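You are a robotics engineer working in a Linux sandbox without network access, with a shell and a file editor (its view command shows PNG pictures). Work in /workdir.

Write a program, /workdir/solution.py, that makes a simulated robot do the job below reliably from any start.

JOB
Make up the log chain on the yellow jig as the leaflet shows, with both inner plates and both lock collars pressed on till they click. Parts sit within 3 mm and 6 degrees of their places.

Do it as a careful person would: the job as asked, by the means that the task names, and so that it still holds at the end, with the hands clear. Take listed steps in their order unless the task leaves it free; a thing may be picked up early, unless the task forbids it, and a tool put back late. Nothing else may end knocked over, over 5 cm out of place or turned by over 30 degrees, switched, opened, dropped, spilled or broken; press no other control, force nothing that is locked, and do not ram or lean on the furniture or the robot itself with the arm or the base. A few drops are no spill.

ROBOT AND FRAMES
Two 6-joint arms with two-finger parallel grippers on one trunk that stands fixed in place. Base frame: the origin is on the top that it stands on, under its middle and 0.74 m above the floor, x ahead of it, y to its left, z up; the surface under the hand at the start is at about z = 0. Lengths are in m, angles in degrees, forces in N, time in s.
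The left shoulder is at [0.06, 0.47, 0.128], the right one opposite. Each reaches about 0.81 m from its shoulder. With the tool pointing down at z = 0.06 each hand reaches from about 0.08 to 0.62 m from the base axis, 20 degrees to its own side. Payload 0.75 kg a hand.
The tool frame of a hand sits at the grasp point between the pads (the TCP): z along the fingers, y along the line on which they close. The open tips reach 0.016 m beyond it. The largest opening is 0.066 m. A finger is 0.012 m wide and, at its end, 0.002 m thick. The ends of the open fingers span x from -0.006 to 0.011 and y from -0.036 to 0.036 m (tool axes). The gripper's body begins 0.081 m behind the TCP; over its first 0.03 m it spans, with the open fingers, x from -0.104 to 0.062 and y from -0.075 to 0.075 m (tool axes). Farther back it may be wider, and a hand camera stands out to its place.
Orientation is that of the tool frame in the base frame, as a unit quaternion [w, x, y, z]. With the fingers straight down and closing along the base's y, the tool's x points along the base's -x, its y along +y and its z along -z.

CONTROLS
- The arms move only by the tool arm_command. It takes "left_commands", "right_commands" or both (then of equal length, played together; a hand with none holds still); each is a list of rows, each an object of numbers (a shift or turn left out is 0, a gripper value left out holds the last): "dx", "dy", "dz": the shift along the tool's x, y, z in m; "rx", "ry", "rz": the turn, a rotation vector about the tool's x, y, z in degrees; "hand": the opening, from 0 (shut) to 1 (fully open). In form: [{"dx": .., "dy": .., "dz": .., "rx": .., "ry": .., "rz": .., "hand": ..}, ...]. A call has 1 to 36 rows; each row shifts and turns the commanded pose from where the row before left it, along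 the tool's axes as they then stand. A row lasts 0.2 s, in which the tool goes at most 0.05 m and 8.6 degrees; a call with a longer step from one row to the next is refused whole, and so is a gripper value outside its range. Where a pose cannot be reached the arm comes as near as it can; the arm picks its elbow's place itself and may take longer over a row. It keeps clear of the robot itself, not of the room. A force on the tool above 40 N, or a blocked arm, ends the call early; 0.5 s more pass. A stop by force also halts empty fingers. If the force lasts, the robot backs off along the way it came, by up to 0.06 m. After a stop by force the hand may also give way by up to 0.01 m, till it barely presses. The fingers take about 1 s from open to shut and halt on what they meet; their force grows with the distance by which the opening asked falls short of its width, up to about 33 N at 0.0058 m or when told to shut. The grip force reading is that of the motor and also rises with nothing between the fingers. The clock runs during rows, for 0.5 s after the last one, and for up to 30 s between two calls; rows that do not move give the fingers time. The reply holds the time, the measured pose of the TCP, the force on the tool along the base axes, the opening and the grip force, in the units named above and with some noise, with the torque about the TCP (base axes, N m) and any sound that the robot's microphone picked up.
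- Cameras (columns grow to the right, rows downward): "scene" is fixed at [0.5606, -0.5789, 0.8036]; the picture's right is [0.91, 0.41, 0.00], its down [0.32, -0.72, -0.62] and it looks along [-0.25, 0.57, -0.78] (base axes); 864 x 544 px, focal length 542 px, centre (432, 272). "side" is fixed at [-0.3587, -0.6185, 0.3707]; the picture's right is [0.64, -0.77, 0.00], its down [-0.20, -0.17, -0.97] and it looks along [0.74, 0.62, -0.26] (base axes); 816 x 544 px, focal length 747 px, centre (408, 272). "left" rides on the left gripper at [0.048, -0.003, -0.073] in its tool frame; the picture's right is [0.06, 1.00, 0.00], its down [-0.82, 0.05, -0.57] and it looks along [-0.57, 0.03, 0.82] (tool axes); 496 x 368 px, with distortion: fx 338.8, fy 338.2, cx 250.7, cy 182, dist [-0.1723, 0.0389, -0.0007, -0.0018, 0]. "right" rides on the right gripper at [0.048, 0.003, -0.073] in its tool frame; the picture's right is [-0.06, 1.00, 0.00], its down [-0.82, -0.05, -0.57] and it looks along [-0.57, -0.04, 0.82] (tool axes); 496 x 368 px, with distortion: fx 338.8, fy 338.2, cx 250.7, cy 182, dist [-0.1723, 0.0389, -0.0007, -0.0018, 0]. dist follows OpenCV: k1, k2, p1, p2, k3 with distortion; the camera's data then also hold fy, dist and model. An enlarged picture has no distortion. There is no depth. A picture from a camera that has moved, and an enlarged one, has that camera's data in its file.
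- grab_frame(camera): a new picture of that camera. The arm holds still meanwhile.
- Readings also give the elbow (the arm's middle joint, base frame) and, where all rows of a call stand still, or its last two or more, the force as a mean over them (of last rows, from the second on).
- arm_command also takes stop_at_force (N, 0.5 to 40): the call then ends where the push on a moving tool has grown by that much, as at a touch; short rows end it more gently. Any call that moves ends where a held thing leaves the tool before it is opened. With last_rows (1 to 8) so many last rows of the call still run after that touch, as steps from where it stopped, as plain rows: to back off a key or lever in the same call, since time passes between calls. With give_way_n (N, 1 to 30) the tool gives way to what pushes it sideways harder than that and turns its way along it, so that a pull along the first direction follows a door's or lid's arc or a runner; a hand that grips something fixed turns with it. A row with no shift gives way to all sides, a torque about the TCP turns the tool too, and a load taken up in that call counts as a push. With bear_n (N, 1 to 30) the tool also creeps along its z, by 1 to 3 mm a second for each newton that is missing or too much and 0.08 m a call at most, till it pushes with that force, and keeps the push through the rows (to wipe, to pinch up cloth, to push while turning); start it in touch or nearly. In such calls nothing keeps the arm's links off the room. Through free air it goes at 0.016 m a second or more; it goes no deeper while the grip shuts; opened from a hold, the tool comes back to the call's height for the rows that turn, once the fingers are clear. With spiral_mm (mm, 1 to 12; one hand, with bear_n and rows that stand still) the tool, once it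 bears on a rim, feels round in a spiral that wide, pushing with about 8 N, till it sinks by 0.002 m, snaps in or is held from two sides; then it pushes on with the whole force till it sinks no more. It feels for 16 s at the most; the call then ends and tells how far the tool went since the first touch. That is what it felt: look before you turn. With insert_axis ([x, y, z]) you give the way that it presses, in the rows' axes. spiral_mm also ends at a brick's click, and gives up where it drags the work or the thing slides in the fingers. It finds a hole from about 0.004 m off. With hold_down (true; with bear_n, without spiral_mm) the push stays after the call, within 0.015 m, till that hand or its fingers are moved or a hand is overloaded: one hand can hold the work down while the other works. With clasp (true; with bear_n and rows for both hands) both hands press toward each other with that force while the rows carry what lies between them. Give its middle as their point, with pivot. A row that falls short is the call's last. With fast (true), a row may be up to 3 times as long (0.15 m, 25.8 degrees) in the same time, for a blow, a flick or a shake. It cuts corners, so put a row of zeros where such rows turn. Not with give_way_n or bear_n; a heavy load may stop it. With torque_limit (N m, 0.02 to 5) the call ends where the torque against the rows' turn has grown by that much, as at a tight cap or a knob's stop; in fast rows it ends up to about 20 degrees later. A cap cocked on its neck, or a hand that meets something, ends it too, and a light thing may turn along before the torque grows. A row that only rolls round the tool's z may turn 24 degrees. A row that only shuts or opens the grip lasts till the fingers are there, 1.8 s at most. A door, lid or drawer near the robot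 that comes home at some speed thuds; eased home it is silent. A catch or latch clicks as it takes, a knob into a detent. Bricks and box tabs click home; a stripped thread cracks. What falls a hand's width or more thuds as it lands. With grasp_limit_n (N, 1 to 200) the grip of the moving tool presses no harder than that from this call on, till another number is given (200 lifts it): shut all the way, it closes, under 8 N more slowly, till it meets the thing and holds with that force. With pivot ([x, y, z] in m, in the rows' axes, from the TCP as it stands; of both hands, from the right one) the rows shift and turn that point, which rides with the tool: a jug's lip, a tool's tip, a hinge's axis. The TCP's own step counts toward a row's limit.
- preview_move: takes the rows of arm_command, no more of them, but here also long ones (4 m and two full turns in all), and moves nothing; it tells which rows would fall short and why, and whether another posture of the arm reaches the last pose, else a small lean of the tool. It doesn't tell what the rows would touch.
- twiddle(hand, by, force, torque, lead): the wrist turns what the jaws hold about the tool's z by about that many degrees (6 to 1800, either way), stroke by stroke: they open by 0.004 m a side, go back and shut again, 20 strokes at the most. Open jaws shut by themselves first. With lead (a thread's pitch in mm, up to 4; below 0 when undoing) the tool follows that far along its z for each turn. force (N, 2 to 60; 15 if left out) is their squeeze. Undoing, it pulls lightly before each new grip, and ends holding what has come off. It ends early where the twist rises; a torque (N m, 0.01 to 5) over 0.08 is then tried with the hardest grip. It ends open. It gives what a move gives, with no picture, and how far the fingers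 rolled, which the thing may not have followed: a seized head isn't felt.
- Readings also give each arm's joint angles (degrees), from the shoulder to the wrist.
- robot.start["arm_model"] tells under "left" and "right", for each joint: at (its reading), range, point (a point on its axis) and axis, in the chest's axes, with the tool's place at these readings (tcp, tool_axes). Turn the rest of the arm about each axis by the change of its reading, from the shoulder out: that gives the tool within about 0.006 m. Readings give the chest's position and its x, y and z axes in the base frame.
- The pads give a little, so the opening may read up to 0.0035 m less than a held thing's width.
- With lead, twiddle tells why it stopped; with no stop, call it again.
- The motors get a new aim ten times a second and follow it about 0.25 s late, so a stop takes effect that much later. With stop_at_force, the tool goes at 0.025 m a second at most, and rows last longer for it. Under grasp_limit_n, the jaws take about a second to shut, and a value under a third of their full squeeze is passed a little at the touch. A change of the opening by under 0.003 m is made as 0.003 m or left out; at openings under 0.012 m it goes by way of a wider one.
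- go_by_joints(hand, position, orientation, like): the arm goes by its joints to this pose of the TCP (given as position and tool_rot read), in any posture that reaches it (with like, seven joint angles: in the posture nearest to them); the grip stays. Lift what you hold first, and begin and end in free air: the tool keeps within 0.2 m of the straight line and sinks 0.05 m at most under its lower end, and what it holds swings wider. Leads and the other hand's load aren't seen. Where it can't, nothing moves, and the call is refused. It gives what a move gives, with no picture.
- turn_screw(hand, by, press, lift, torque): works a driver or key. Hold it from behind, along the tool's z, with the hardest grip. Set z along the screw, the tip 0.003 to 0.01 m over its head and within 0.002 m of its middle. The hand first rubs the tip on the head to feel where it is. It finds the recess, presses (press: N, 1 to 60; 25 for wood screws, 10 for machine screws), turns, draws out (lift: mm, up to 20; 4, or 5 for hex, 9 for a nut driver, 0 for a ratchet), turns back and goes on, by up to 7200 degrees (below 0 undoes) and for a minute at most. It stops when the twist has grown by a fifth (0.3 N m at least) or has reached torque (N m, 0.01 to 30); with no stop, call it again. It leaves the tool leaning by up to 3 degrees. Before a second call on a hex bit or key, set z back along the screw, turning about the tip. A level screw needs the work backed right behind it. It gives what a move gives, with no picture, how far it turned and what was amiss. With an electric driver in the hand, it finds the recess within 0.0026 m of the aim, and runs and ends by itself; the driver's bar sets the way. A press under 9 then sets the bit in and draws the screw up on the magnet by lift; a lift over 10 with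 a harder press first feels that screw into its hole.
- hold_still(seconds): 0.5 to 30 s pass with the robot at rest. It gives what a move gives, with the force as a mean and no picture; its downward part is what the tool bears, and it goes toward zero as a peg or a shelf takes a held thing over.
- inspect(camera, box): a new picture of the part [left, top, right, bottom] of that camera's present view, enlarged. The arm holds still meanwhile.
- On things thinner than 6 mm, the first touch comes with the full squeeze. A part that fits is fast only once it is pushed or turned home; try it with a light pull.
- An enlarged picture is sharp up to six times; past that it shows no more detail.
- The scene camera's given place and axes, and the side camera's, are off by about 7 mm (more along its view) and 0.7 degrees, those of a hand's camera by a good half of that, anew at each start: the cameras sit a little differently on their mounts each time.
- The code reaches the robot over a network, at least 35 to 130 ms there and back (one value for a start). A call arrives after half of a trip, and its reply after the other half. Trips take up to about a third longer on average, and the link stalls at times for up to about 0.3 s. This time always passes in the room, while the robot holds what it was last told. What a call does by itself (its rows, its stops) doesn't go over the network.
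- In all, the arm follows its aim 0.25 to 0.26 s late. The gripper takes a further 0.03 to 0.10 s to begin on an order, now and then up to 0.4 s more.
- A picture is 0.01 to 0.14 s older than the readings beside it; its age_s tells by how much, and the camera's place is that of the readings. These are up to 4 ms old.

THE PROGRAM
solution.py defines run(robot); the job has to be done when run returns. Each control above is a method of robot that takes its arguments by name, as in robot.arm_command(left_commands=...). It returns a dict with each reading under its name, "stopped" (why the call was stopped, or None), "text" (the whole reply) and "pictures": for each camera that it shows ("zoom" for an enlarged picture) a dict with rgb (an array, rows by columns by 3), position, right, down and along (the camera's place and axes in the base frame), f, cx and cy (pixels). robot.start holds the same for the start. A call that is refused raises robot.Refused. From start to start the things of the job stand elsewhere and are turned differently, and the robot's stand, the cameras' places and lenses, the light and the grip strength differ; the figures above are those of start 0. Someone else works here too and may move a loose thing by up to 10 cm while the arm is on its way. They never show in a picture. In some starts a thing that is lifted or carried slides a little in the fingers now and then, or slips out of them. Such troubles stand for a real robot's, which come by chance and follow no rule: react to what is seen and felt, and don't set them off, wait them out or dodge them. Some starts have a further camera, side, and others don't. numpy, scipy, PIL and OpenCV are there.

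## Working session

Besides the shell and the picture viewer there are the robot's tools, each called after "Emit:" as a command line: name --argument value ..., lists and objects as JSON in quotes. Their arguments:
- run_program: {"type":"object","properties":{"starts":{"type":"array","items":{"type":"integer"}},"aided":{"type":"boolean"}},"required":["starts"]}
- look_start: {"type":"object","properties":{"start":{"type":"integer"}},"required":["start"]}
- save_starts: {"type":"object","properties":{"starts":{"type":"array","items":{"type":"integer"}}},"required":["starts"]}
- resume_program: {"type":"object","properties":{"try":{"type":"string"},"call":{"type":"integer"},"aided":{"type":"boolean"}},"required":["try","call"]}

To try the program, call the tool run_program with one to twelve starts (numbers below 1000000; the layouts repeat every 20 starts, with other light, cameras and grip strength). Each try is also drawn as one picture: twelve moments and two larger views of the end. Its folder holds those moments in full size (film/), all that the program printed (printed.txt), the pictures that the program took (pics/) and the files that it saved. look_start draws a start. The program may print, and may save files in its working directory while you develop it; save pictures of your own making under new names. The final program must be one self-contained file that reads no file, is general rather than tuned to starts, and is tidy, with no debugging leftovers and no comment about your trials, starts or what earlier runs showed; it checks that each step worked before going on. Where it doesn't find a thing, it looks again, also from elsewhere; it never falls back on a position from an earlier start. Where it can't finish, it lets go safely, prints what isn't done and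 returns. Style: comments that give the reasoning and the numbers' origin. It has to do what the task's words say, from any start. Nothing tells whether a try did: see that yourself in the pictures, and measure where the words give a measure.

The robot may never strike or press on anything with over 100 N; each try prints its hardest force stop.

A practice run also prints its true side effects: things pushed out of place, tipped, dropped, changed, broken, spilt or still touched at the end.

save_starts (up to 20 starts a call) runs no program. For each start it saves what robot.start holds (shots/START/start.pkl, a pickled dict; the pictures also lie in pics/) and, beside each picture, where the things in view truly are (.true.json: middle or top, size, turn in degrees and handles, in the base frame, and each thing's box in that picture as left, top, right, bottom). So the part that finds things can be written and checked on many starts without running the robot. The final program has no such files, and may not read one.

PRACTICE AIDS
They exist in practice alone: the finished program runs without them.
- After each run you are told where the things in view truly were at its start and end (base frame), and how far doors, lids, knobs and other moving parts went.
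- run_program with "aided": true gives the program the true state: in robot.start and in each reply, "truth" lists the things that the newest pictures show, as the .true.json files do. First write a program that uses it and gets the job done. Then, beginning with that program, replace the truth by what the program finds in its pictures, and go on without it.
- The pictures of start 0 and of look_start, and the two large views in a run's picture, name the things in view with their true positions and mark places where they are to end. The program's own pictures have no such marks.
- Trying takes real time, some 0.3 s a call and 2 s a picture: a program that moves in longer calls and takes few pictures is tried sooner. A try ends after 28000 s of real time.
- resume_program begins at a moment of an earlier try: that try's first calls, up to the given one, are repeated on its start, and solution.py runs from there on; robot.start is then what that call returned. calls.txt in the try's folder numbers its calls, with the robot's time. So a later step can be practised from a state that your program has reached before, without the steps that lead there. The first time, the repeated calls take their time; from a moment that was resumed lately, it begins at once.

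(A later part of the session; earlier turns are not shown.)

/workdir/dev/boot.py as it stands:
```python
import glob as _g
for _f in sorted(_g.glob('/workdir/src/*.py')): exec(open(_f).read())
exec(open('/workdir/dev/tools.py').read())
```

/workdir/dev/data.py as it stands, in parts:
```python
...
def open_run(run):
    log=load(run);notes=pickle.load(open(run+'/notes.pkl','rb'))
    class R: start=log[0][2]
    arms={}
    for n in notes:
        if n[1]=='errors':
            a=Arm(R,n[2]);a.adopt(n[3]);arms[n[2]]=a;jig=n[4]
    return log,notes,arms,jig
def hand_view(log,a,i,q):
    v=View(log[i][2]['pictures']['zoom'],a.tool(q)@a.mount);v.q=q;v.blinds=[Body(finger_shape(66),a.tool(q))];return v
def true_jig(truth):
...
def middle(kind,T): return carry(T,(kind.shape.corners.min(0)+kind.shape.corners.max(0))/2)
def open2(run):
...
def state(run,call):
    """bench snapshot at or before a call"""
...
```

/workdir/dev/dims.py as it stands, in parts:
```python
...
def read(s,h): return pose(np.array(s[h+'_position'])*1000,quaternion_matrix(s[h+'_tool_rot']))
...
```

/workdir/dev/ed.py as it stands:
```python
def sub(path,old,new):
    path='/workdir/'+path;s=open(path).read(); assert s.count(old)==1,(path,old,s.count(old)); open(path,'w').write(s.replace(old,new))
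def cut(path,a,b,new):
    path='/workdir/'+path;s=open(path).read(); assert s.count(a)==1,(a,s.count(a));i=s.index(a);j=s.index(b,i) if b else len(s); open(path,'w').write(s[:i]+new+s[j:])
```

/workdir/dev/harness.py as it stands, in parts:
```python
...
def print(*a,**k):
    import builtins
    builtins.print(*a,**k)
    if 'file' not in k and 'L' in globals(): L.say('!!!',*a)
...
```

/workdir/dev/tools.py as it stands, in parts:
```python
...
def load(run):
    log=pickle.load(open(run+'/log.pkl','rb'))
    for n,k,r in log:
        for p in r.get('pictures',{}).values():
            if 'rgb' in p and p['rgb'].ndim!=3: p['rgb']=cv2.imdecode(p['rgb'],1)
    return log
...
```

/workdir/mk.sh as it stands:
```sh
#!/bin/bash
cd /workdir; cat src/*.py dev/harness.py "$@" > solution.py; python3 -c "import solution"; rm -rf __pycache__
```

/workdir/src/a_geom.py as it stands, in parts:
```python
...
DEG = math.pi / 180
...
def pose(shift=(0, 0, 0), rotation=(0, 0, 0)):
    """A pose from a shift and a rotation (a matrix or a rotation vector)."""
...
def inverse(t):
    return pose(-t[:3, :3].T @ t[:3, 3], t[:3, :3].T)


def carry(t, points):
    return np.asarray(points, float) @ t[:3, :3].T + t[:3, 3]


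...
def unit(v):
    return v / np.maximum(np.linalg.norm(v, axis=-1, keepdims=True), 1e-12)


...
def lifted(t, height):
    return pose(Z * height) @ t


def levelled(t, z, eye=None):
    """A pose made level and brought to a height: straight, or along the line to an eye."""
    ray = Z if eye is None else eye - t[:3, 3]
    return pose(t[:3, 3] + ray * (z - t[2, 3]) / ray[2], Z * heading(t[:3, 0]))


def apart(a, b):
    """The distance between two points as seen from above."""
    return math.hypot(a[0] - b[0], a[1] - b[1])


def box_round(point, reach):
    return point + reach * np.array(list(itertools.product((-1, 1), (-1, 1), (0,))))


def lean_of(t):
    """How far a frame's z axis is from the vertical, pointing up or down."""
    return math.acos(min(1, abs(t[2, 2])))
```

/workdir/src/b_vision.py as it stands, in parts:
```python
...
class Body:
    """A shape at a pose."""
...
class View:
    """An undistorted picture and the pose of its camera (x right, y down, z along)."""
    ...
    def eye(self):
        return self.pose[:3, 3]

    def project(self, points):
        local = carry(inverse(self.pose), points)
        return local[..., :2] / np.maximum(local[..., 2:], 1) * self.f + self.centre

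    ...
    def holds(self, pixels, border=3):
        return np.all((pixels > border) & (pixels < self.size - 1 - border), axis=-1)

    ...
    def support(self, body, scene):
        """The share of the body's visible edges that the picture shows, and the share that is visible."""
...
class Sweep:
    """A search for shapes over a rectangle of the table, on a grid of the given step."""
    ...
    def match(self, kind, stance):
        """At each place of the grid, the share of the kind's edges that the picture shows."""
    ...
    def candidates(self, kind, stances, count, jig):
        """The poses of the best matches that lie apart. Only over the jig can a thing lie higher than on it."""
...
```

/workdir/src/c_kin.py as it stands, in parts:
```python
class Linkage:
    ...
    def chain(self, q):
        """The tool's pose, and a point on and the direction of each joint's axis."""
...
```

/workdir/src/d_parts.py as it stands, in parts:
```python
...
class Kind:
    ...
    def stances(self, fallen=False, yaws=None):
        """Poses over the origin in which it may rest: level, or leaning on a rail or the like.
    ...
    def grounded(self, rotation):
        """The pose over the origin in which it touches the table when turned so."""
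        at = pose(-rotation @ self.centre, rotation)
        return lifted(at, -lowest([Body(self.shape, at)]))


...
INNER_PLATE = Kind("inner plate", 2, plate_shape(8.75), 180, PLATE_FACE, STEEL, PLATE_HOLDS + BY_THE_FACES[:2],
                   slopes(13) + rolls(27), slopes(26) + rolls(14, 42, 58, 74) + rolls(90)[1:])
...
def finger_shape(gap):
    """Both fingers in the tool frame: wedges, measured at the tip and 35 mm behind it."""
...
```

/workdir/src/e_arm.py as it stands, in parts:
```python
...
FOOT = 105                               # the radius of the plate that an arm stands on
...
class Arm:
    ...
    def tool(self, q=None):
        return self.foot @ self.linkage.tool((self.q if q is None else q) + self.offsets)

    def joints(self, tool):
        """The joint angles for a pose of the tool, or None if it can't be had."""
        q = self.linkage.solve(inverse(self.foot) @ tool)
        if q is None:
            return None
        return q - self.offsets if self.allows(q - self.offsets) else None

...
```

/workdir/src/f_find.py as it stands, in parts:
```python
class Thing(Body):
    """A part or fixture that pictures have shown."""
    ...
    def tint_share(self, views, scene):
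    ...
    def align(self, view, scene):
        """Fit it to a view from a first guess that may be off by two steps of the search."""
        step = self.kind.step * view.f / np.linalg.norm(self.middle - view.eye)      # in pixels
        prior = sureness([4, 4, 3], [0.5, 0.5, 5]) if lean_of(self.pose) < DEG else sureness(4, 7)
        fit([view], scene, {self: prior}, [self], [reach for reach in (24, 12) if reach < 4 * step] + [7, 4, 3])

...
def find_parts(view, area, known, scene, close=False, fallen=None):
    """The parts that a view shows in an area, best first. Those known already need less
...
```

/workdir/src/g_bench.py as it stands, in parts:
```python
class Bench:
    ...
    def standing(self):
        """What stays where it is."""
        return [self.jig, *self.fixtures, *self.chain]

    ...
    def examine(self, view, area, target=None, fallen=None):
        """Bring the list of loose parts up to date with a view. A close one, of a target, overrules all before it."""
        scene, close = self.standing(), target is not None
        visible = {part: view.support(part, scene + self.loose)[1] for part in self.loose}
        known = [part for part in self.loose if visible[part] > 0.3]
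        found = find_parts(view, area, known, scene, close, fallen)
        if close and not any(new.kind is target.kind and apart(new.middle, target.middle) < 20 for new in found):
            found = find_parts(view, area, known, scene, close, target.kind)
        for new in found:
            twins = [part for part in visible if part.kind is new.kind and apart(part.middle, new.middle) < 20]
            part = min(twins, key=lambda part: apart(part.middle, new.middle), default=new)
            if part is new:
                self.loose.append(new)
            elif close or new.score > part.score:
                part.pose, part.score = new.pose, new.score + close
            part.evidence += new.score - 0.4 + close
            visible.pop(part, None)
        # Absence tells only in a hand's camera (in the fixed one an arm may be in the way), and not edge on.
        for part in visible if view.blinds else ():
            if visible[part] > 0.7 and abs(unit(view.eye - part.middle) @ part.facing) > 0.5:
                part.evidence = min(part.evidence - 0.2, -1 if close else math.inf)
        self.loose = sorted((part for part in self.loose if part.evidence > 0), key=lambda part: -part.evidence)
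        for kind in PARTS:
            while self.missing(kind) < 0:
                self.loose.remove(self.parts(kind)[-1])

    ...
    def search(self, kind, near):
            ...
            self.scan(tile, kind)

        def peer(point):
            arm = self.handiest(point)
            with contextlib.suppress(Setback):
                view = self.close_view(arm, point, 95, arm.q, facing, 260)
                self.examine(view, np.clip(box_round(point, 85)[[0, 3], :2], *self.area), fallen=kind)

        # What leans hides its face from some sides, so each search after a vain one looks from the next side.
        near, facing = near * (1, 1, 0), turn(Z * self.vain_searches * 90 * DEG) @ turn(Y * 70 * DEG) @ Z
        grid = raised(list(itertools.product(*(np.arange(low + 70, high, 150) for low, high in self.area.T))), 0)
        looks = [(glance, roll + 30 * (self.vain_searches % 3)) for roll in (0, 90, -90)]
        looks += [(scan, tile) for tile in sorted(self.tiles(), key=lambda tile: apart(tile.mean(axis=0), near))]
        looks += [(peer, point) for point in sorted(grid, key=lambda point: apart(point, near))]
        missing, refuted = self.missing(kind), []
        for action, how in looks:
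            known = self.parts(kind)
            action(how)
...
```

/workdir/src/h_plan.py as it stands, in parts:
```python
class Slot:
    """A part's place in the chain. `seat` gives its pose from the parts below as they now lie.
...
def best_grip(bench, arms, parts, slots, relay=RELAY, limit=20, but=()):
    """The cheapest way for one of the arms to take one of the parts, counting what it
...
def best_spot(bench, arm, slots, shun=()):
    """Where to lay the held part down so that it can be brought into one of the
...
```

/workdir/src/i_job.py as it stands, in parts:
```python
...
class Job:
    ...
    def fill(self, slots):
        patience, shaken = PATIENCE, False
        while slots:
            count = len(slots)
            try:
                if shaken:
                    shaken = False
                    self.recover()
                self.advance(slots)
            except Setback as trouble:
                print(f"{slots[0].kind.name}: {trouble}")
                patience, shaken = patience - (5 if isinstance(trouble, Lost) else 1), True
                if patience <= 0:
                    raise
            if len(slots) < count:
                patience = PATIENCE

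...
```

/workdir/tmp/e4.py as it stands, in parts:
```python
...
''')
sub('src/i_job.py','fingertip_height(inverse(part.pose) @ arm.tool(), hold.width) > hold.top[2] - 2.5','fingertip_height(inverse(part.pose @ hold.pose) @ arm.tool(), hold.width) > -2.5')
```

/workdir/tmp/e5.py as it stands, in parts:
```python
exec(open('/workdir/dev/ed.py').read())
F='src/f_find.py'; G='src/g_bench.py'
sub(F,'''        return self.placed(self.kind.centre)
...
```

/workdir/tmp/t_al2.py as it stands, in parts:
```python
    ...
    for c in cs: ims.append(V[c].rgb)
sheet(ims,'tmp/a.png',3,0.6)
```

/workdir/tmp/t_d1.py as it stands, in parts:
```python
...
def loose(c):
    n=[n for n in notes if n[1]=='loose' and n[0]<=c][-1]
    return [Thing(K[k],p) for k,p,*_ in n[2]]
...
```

```bash
cd /workdir && cat > tmp/t_110.py <<'EOF'
exec(open('/workdir/dev/boot.py').read());exec(open('dev/data.py').read())
import time
run='runs/024_start110';log,notes,V,jig=open2(run);B=state(run,378)
print([(p.kind.name,p.middle.round()) for p in B.loose])
for i in [i for i in V if 378<i<400]:
    v=V[i];t=time.time()
    area=np.array([[180,-150],[330,-20.]])
    if not v.holds(v.project(np.array([242,-92,16.]))): continue
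    f=find_parts(v,area,[p for p in B.loose if v.support(p,[])[1]>.3],B.standing(),False,INNER_PLATE)
    print(i,v.side,v.eye.round(),[(p.kind.name,p.middle.round(),round(lean_of(p.pose)/DEG),round(p.score,2)) for p in f if p.kind is INNER_PLATE],round(time.time()-t))
    for p in f:
        if p.kind is INNER_PLATE and lean_of(p.pose)>1: P=p
B.loose.append(P)
g=best_grip(B,B.arms,[P],[]);print(g and (g.cost,g.arm.side,g.gap,g.hold.top,lean_of(g.tool)/DEG,g.tool[:3,3]))
if g:
    a=g.arm;a.held,a.hold,a.in_hand=P,g.hold,inverse(g.tool)@P.pose;a.q=a.joints(lifted(g.tool,30));a.gap=4;B.loose.remove(P)
    slots=[Slot(INNER_PLATE,lambda l=l:levelled(l.pose,47.3),69,[51.3],1.1,pressed=True) for l in B.chain[1:3]]
    t=time.time();s=best_spot(B,a,slots);print(s[:3,3],lean_of(s)/DEG,lean_of(s@a.in_hand)/DEG,time.time()-t)
EOF
OPENBLAS_NUM_THREADS=1 python3 tmp/t_110.py
```

```text
[('shim', array([388., -70.,  11.])), ('lock collar', array([ 379., -173.,    6.])), ('spur plate', array([ 420., -255.,   16.])), ('lock collar', array([395., -73.,   6.])), ('shim', array([553., 224.,   1.])), ('inner plate', array([ 168., -265.,    4.]))]
383 right [ 244. -206.  220.] [] 1
386 right [181. -42. 223.] [] 1
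390 right [ 413. -175.  223.] [('inner plate', array([245., -87.,  15.]), 90, 0.74)] 1
392 right [ 330. -117.  177.] [('inner plate', array([246., -87.,  15.]), 90, 0.7)] 1
397 scene [ 366. -653.  758.] [] 2
399 scene [ 366. -653.  758.] [] 1
(np.float64(5.51439764015918), 'right', 14.0, array([ 0. , 15.8,  2. ]), 1.1855658608634885, array([246.01, -83.39,  35.08]))
[225.62 -74.76  31.55] 30.99999999999997 59.00000000000001 0.519801139831543
```

```bash
cd /workdir && cat > tmp/res.py <<'EOF'
RESUME=True
_resumed=resumed
def resumed(L):
    global RESUME
    RESUME='/workdir/runs/024_start110/state_378.pkl' if abs(L.start['clock']-571)<3 else '/workdir/runs/024_start111/state_510.pkl'
    _resumed(L)
EOF
./mk.sh tmp/res.py; grep -n "^510 \|^495 " runs/024_start111/trace.txt | cut -c1-150
```

```text
242:495 602s  chain 0.65 [0.91 0.   0.7 ] drift [-0.08  0.19  0.25] [0.12 0.02 0.07]
243:495 602s  verify 0.75 [ 0.32 -0.24  0.  ] [0.   0.   0.11]
244:495 602s === advance inner plate 1
245:495 602s press with left lean 0
252:510 628s === advance shim 2
```

Emit:
resume_program --try "024_start110" --call 378

```text
start 110: the program ran to its end; ended at 1783 s after 610 calls; force stops 0; side effects: none; picture: runs/025_start110/film.png
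truly, at the start (base frame, m): pin link middle [0.241, 0.283, 0.029], turned 4.0 degrees; bush link middle [0.14, 0.116, 0.017], turned 11.0 degrees; chain roller middle [0.216, 0.2, 0.013], turned 56.0 degrees; chain roller middle [0.389, 0.162, 0.013], turned -109.0 degrees; brass shim middle [0.544, 0.224, 0.001], turned 59.0 degrees; bush link middle [0.309, 0.189, 0.017], turned 43.0 degrees; chain roller middle [0.179, 0.032, 0.013], turned -167.0 degrees; chain roller middle [0.402, -0.124, 0.013], turned 171.0 degrees; brass shim middle [0.384, -0.074, 0.012], turned 40.0 degrees; spur plate middle [0.43, -0.261, 0.014], turned -102.0 degrees; inner plate middle [0.166, -0.27, 0.002], turned -71.0 degrees; lock collar middle [0.391, -0.076, 0.006], turned 116.0 degrees; inner plate middle [0.193, -0.147, 0.002], turned -119.0 degrees; lock collar middle [0.376, -0.176, 0.006], turned -49.0 degrees; leaflet middle [0.589, -0.025, 0.133], turned -90.0 degrees; sanding arbor middle [0.255, -0.43, 0.061], turned -90.0 degrees
truly, at the end (base frame, m): pin link middle [0.305, -0.025, 0.041], turned 91.0 degrees; bush link middle [0.305, -0.091, 0.033], turned -90.0 degrees; chain roller middle [0.305, 0.074, 0.033], turned 57.0 degrees; chain roller middle [0.304, 0.008, 0.033], turned -122.0 degrees; brass shim middle [0.305, 0.007, 0.052], turned 39.0 degrees; bush link middle [0.304, 0.041, 0.033], turned 90.0 degrees; chain roller middle [0.306, -0.124, 0.033], turned -117.0 degrees; chain roller middle [0.305, -0.058, 0.033], turned -178.0 degrees; brass shim middle [0.306, -0.058, 0.052], turned -61.0 degrees; spur plate middle [0.317, -0.025, 0.055], turned -89.0 degrees; inner plate middle [0.305, -0.091, 0.049], turned -90.0 degrees; lock collar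 middle [0.305, -0.058, 0.063], turned 130.0 degrees; inner plate middle [0.304, 0.041, 0.049], turned 90.0 degrees; lock collar middle [0.305, 0.008, 0.063], turned -126.0 degrees; pilot drill middle [0.255, -0.49, 0.059], turned 90.0 degrees; sanding arbor middle [0.255, -0.43, 0.061], turned -90.0 degrees
inner plate: no inner plate is to be seen
inner plate: it isn't where it was
inner plate: no inner plate is to be seen
real 2056 cpu 223
```

```bash
cd /workdir; grep -n "!!!\|close\|found\|spot\|grip\|in hand\|===" runs/025_start110/trace.txt | head -50 | cut -c1-220
```

```text
1:0 572s === advance inner plate 2
2:102 819s  close [('inner ', -0.55, 53.8, -374.9, 35.6, 30)]
3:108 839s !!! inner plate: no inner plate is to be seen
4:109 842s === advance inner plate 2
5:219 1064s  close [('inner ', -0.54, 55.8, -374.2, 25.4, 19)]
6:227 1089s  close [('inner ', 0.44, 4.9, 377.6, 25.7, 23)]
7:227 1089s found [(array([ 168., -264.,    1.]), 0, 0.84), (array([  5., 378.,  26.]), 23, 1.44)]
8:227 1089s grip 0.03 right [ 168. -264.    1.] lean 0 partlean 0 gap 41.60 tips 0.00 q [ 64.   3. 133.  -0.  41. -45.] cpu 0.03
9:232 1104s  close [('inner ', 0.84, 167.9, -264.1, 2.0, 0)]
10:232 1104s grip 0.03 right [ 168. -264.    2.] lean 0 partlean 0 gap 41.60 tips 0.00 q [ 64.   3. 133.  -0.  42. -45.] cpu 0.01
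15:240 1115s  in hand 0.87 [ 2.81 -0.04 15.79] [ -0.02   0.18 -57.3 ] gap 31.00
18:243 1120s  in hand 0.80 [ 2.81 -0.04 15.79] [ -0.02   0.18 -57.3 ] gap 31.00
22:247 1132s  in hand 0.64 [ 2.81 -0.04 15.79] [ -0.02   0.18 -57.3 ] gap 31.00
29:257 1140s === advance inner plate 2
37:270 1164s === advance inner plate 1
38:270 1164s grip None cpu 0.05
39:274 1177s  close [('inner ', -0.01, 4.9, 377.6, 25.7, 23)]
40:274 1177s !!! inner plate: it isn't where it was
41:275 1181s === advance inner plate 1
42:341 1286s  close [('inner ', np.float64(-0.53), 520.5, 18.6, 30.7, 27)]
43:384 1394s !!! inner plate: no inner plate is to be seen
44:385 1397s === advance inner plate 1
45:390 1410s  close [('inner ', 0.73, 246.3, -86.6, 16.1, 89)]
46:390 1410s found [(array([246., -87.,  16.]), 89, 1.73)]
47:390 1410s grip 5.51 right [246. -87.  16.] lean 1 partlean 89 gap 14.00 tips 19.87 q [ 66.  32.  89.  -1.  58. -32.] cpu 0.08
48:392 1417s  close [('inner ', 0.8, 247.1, -87.2, 16.2, 90)]
49:392 1417s grip 5.51 right [247. -87.  16.] lean 1 partlean 90 gap 14.00 tips 19.94 q [ 65.  32.  89.   0.  57. -33.] cpu 0.05
54:400 1432s  in hand 0.56 [ 2.42  1.42 19.38] [ -0.03 -57.26  -2.03] gap 3.10
56:400 1432s spot [239. -20.  32.] 31 cpu 0.37
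60:408 1449s === advance inner plate 1
61:408 1449s grip 0.01 left [230. -19.   2.] lean 0 partlean 0 gap 41.60 tips 0.00 q [-73.  52.  57.   1.  69.   7.] cpu 0.01
62:411 1458s  close [('inner ', 0.82, 239.8, -18.2, 2.0, 0)]
63:411 1458s grip 0.33 left [240. -18.   2.] lean 0 partlean 0 gap 41.60 tips 0.00 q [-72.  53.  56.   1.  69.   8.] cpu 0.01
68:421 1474s  in hand 0.85 [ 4.99 -0.01 15.58] [ -0.33  -0.23 -57.29] gap 31.00
71:424 1478s  in hand 0.82 [ 4.99 -0.01 15.58] [ -0.33  -0.23 -57.29] gap 31.00
75:428 1489s  in hand 0.72 [ 4.99 -0.01 15.58] [ -0.33  -0.23 -57.29] gap 31.00
79:431 1497s  in hand 0.71 [ 4.99 -0.01 15.58] [ -0.33  -0.23 -57.29] gap 31.00
86:441 1506s === advance inner plate 1
94:452 1522s === advance shim 2
95:452 1522s grip 7.00 right [394. -69.  10.] lean 7 partlean 52 gap 35.00 tips 5.73 q [53. 47. 67. -7. 61. 65.] cpu 1.95
96:455 1532s  close [('shim', 0.6, 390.1, -70.6, 7.7, 35), ('lock c', np.float64(-0.32), 396.0, -71.8, 6.2, 0)]
97:455 1532s grip 3.29 right [390. -71.   8.] lean 16 partlean 35 gap 35.00 tips 4.00 q [  57.   41.   78.  -15.   49. -110.] cpu 0.68
100:459 1546s grip 1.29 right [389. -70.  13.] lean 11 partlean 21 gap 35.00 tips 9.91 q [ 57.  45.  69. -12.  61. -98.] cpu 0.18
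105:467 1558s  in hand 0.74 [ 7.03 -0.03 14.99] [ -9.91  -0.87 -56.43] gap 23.90
108:470 1565s  in hand 0.77 [ 7.03 -0.03 14.99] [ -9.91  -0.87 -56.43] gap 23.90
112:472 1568s  in hand 0.74 [ 7.03 -0.03 14.99] [ -9.91  -0.87 -56.43] gap 23.90
120:480 1576s === advance shim 1
121:480 1576s grip 7.33 left [553. 224.   1.] lean 30 partlean 0 gap 35.00 tips -0.00 q [-24.  41.  84. -21.  28.  39.] cpu 1.08
122:483 1585s  close [('shim', 0.78, 552.0, 224.4, 1.3, 0)]
123:483 1585s grip 7.33 left [552. 224.   1.] lean 30 partlean 0 gap 35.00 tips -0.00 q [-24.  40.  85. -20.  27.  38.] cpu 1.12
```

```bash
cd /workdir && cat > tmp/t_110b.py <<'EOF'
exec(open('/workdir/dev/boot.py').read());exec(open('dev/data.py').read())
import time
run='runs/025_start110';B=state(run,385)
log=load(run);notes=pickle.load(open(run+'/notes.pkl','rb'));tab={a.side:a.table for a in B.arms};V={}
for n in notes:
    if n[1]=='look':
        v=View(log[n[0]][2]['pictures']['zoom'],n[3],tab.get(n[2]));v.blinds=[Body(finger_shape(round(n[5],1)),n[4])];v.side=n[2];V[n[0]]=v
P=[p for n in notes if n[1]=='loose' and n[0]==392 for p in n[2] if p[0]=='inner plate'][0]
T=Thing(INNER_PLATE,P[1]);print(T.pose)
ims=[]
for i,v in V.items():
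    if i>392 or not v.holds(v.project(T.middle)): continue
    t=Thing(INNER_PLATE,T.pose);t.align(v,B.standing())
    sw=Sweep(v,box_round(T.middle,60)[[0,3],:2],2.5,65)
    c=[(carry(at,INNER_PLATE.centre).round(),round(lean_of(at)/DEG)) for at in sw.candidates(INNER_PLATE,INNER_PLATE.stances(True),2,B.jig)]
    st=INNER_PLATE.grounded(T.pose[:3,:3]);m=sw.match(INNER_PLATE,st)
    print(i,v.side,'slant',round(math.acos(abs(unit(v.eye-T.middle)@T.facing))/DEG),'px/mm',round(v.f/np.linalg.norm(v.eye-T.middle),1),np.array(v.support(t,B.standing())),'tint',round(t.tint_share([v],B.standing()),2),'match',m.max().round(2),c)
    p=v.project(T.middle).astype(int);r=int(70*v.f/np.linalg.norm(v.eye-T.middle))
    im=cv2.getRectSubPix(v.rgb,(2*r,2*r),tuple(map(float,p)));im=cv2.resize(im,(300,300));cv2.putText(im,str(i),(5,20),0,.7,(255,255,0),2);ims.append(im)
while len(ims)%5: ims.append(ims[0]*0)
cv2.imwrite('tmp/a.png',np.vstack([np.hstack(ims[i:i+5]) for i in range(0,len(ims),5)])[...,::-1])
EOF
OPENBLAS_NUM_THREADS=1 python3 tmp/t_110b.py
```

```text
[[ -0.11   0.     0.99 245.08]
 [  0.99  -0.01   0.11 -87.46]
 [  0.01   1.    -0.    16.21]
 [  0.     0.     0.     1.  ]]
5 right slant 87 px/mm 1.4 [0.46 0.96] tint 1.0 match 0.05 [(array([310., -90.,  20.]), 0), (array([260., -77.,   6.]), 14)]
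7 right slant 78 px/mm 1.2 [0.65 0.47] tint 1.0 match 0.07 [(array([305., -80.,  25.]), 13), (array([310., -27.,  13.]), 13)]
12 right slant 53 px/mm 1.1 [0.79 0.49] tint 1.0 match 0.27 [(array([300., -87.,  28.]), 74), (array([245., -87.,  16.]), 90)]
35 right slant 49 px/mm 1.3 [0.79 0.75] tint 1.0 match 0.36 [(array([245., -87.,  16.]), 90), (array([260., -90.,  28.]), 90)]
43 right slant 75 px/mm 1.7 [0.65 1.  ] tint 1.0 match 0.17 [(array([310., -80.,  18.]), 14), (array([310., -95.,  35.]), 26)]
46 left slant 72 px/mm 1.3 [0.65 0.56] tint 1.0 match 0.14 [(array([310., -27.,  25.]), 13), (array([287., -32.,  14.]), 0)]
114 right slant 77 px/mm 1.4 [0.67 1.  ] tint 1.0 match 0.14 [(array([307., -90.,  20.]), 0), (array([ 307., -130.,   13.]), 13)]
118 right slant 84 px/mm 1.1 [0.43 0.4 ] tint 1.0 match 0.06 [(array([310., -85.,  20.]), 0), (array([ 305., -105.,   21.]), 27)]
123 right slant 59 px/mm 1.2 [0.73 0.75] tint 1.0 match 0.35 [(array([247., -87.,  16.]), 90), (array([ 277., -120.,   23.]), 26)]
156 right slant 75 px/mm 1.8 [0.78 1.  ] tint 1.0 match 0.15 [(array([ 310., -147.,   13.]), 13), (array([ 285., -137.,   23.]), 26)]
166 right slant 72 px/mm 1.0 [0.56 1.  ] tint 1.0 match 0.1 [(array([235., -62.,  13.]), 13), (array([240., -77.,  13.]), 13)]
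181 right slant 60 px/mm 1.6 [0. 0.] tint 0.0 match 0.05 []
243 right slant 70 px/mm 1.8 [0.59 0.56] tint 1.0 match 0.07 []
247 right slant 67 px/mm 2.0 [0.76 0.44] tint 1.0 match 0.06 [(array([ 275., -115.,    6.]), 14)]
257 right slant 80 px/mm 1.8 [0.58 0.95] tint 1.0 match 0.07 [(array([310., -95.,  55.]), 0), (array([ 260., -100.,   23.]), 26)]
281 right slant 77 px/mm 1.3 [0.73 0.85] tint 1.0 match 0.11 [(array([310., -87.,  48.]), 0), (array([ 310., -142.,   13.]), 13)]
286 right slant 88 px/mm 1.2 [0.49 1.  ] tint 1.0 match 0.01 [(array([310., -87.,  48.]), 0), (array([310., -27.,  14.]), 0)]
291 right slant 74 px/mm 1.1 [0.56 1.  ] tint 1.0 match 0.2 [(array([310., -87.,  48.]), 0), (array([302., -67.,   9.]), 27)]
318 right slant 75 px/mm 1.8 [0.77 1.  ] tint 1.0 match 0.15 [(array([ 310., -147.,   13.]), 13), (array([ 285., -137.,   23.]), 26)]
388 right slant 70 px/mm 1.3 [0.73 1.  ] tint 1.0 match 0.23 [(array([310., -87.,  48.]), 0), (array([ 307., -132.,   20.]), 0)]
390 right slant 63 px/mm 2.0 [0.74 1.  ] tint 1.0 match 0.29 [(array([307., -87.,  20.]), 0), (array([252., -85.,  14.]), 0)]
392 right slant 53 px/mm 1.9 [0.85 1.  ] tint 1.0 match 0.58 [(array([247., -87.,  16.]), 90), (array([232., -87.,   2.]), 0)]
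```

View /workdir/tmp/a.png

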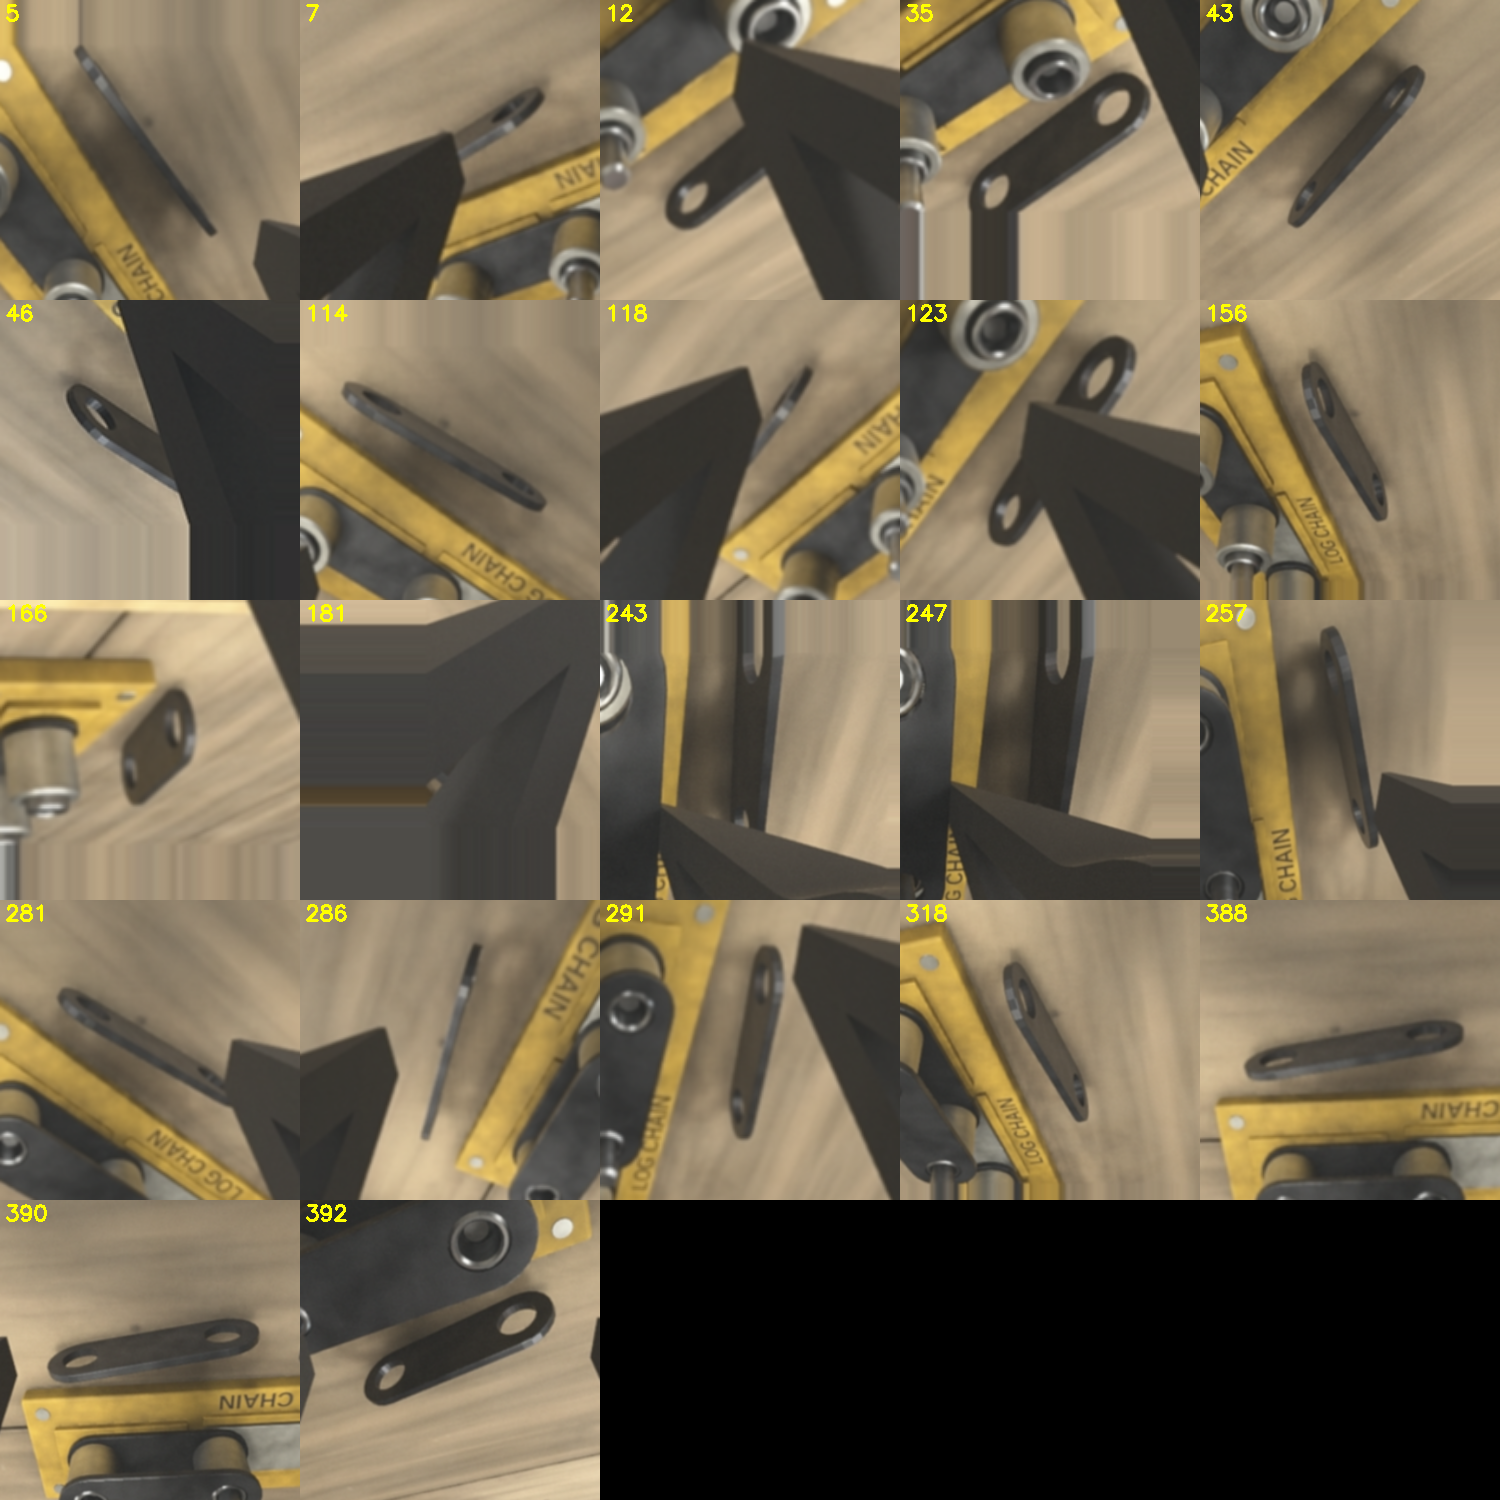

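```bash
cd /workdir && python3 - <<'EOF'
exec(open('/workdir/dev/ed.py').read())
G='src/g_bench.py'
sub(G,'self.vain_searches * 90 * DEG','self.vain_searches * 100 * DEG')
sub(G,"looks from the next side.","looks from another.")
sub(G,'''        for new in found:
            twins''','''        # The arms' feet are as dark as the plates, and as straight-edged.
        for new in (new for new in found if all(apart(new.middle, arm.linkage.shoulder) > FOOT + 15 for arm in self.arms)):
            twins''')
sub('src/i_job.py','(5 if isinstance(trouble, Lost) else 1)','(3 if isinstance(trouble, Lost) else 1)')
EOF
./mk.sh
```

```text
(no output)
```

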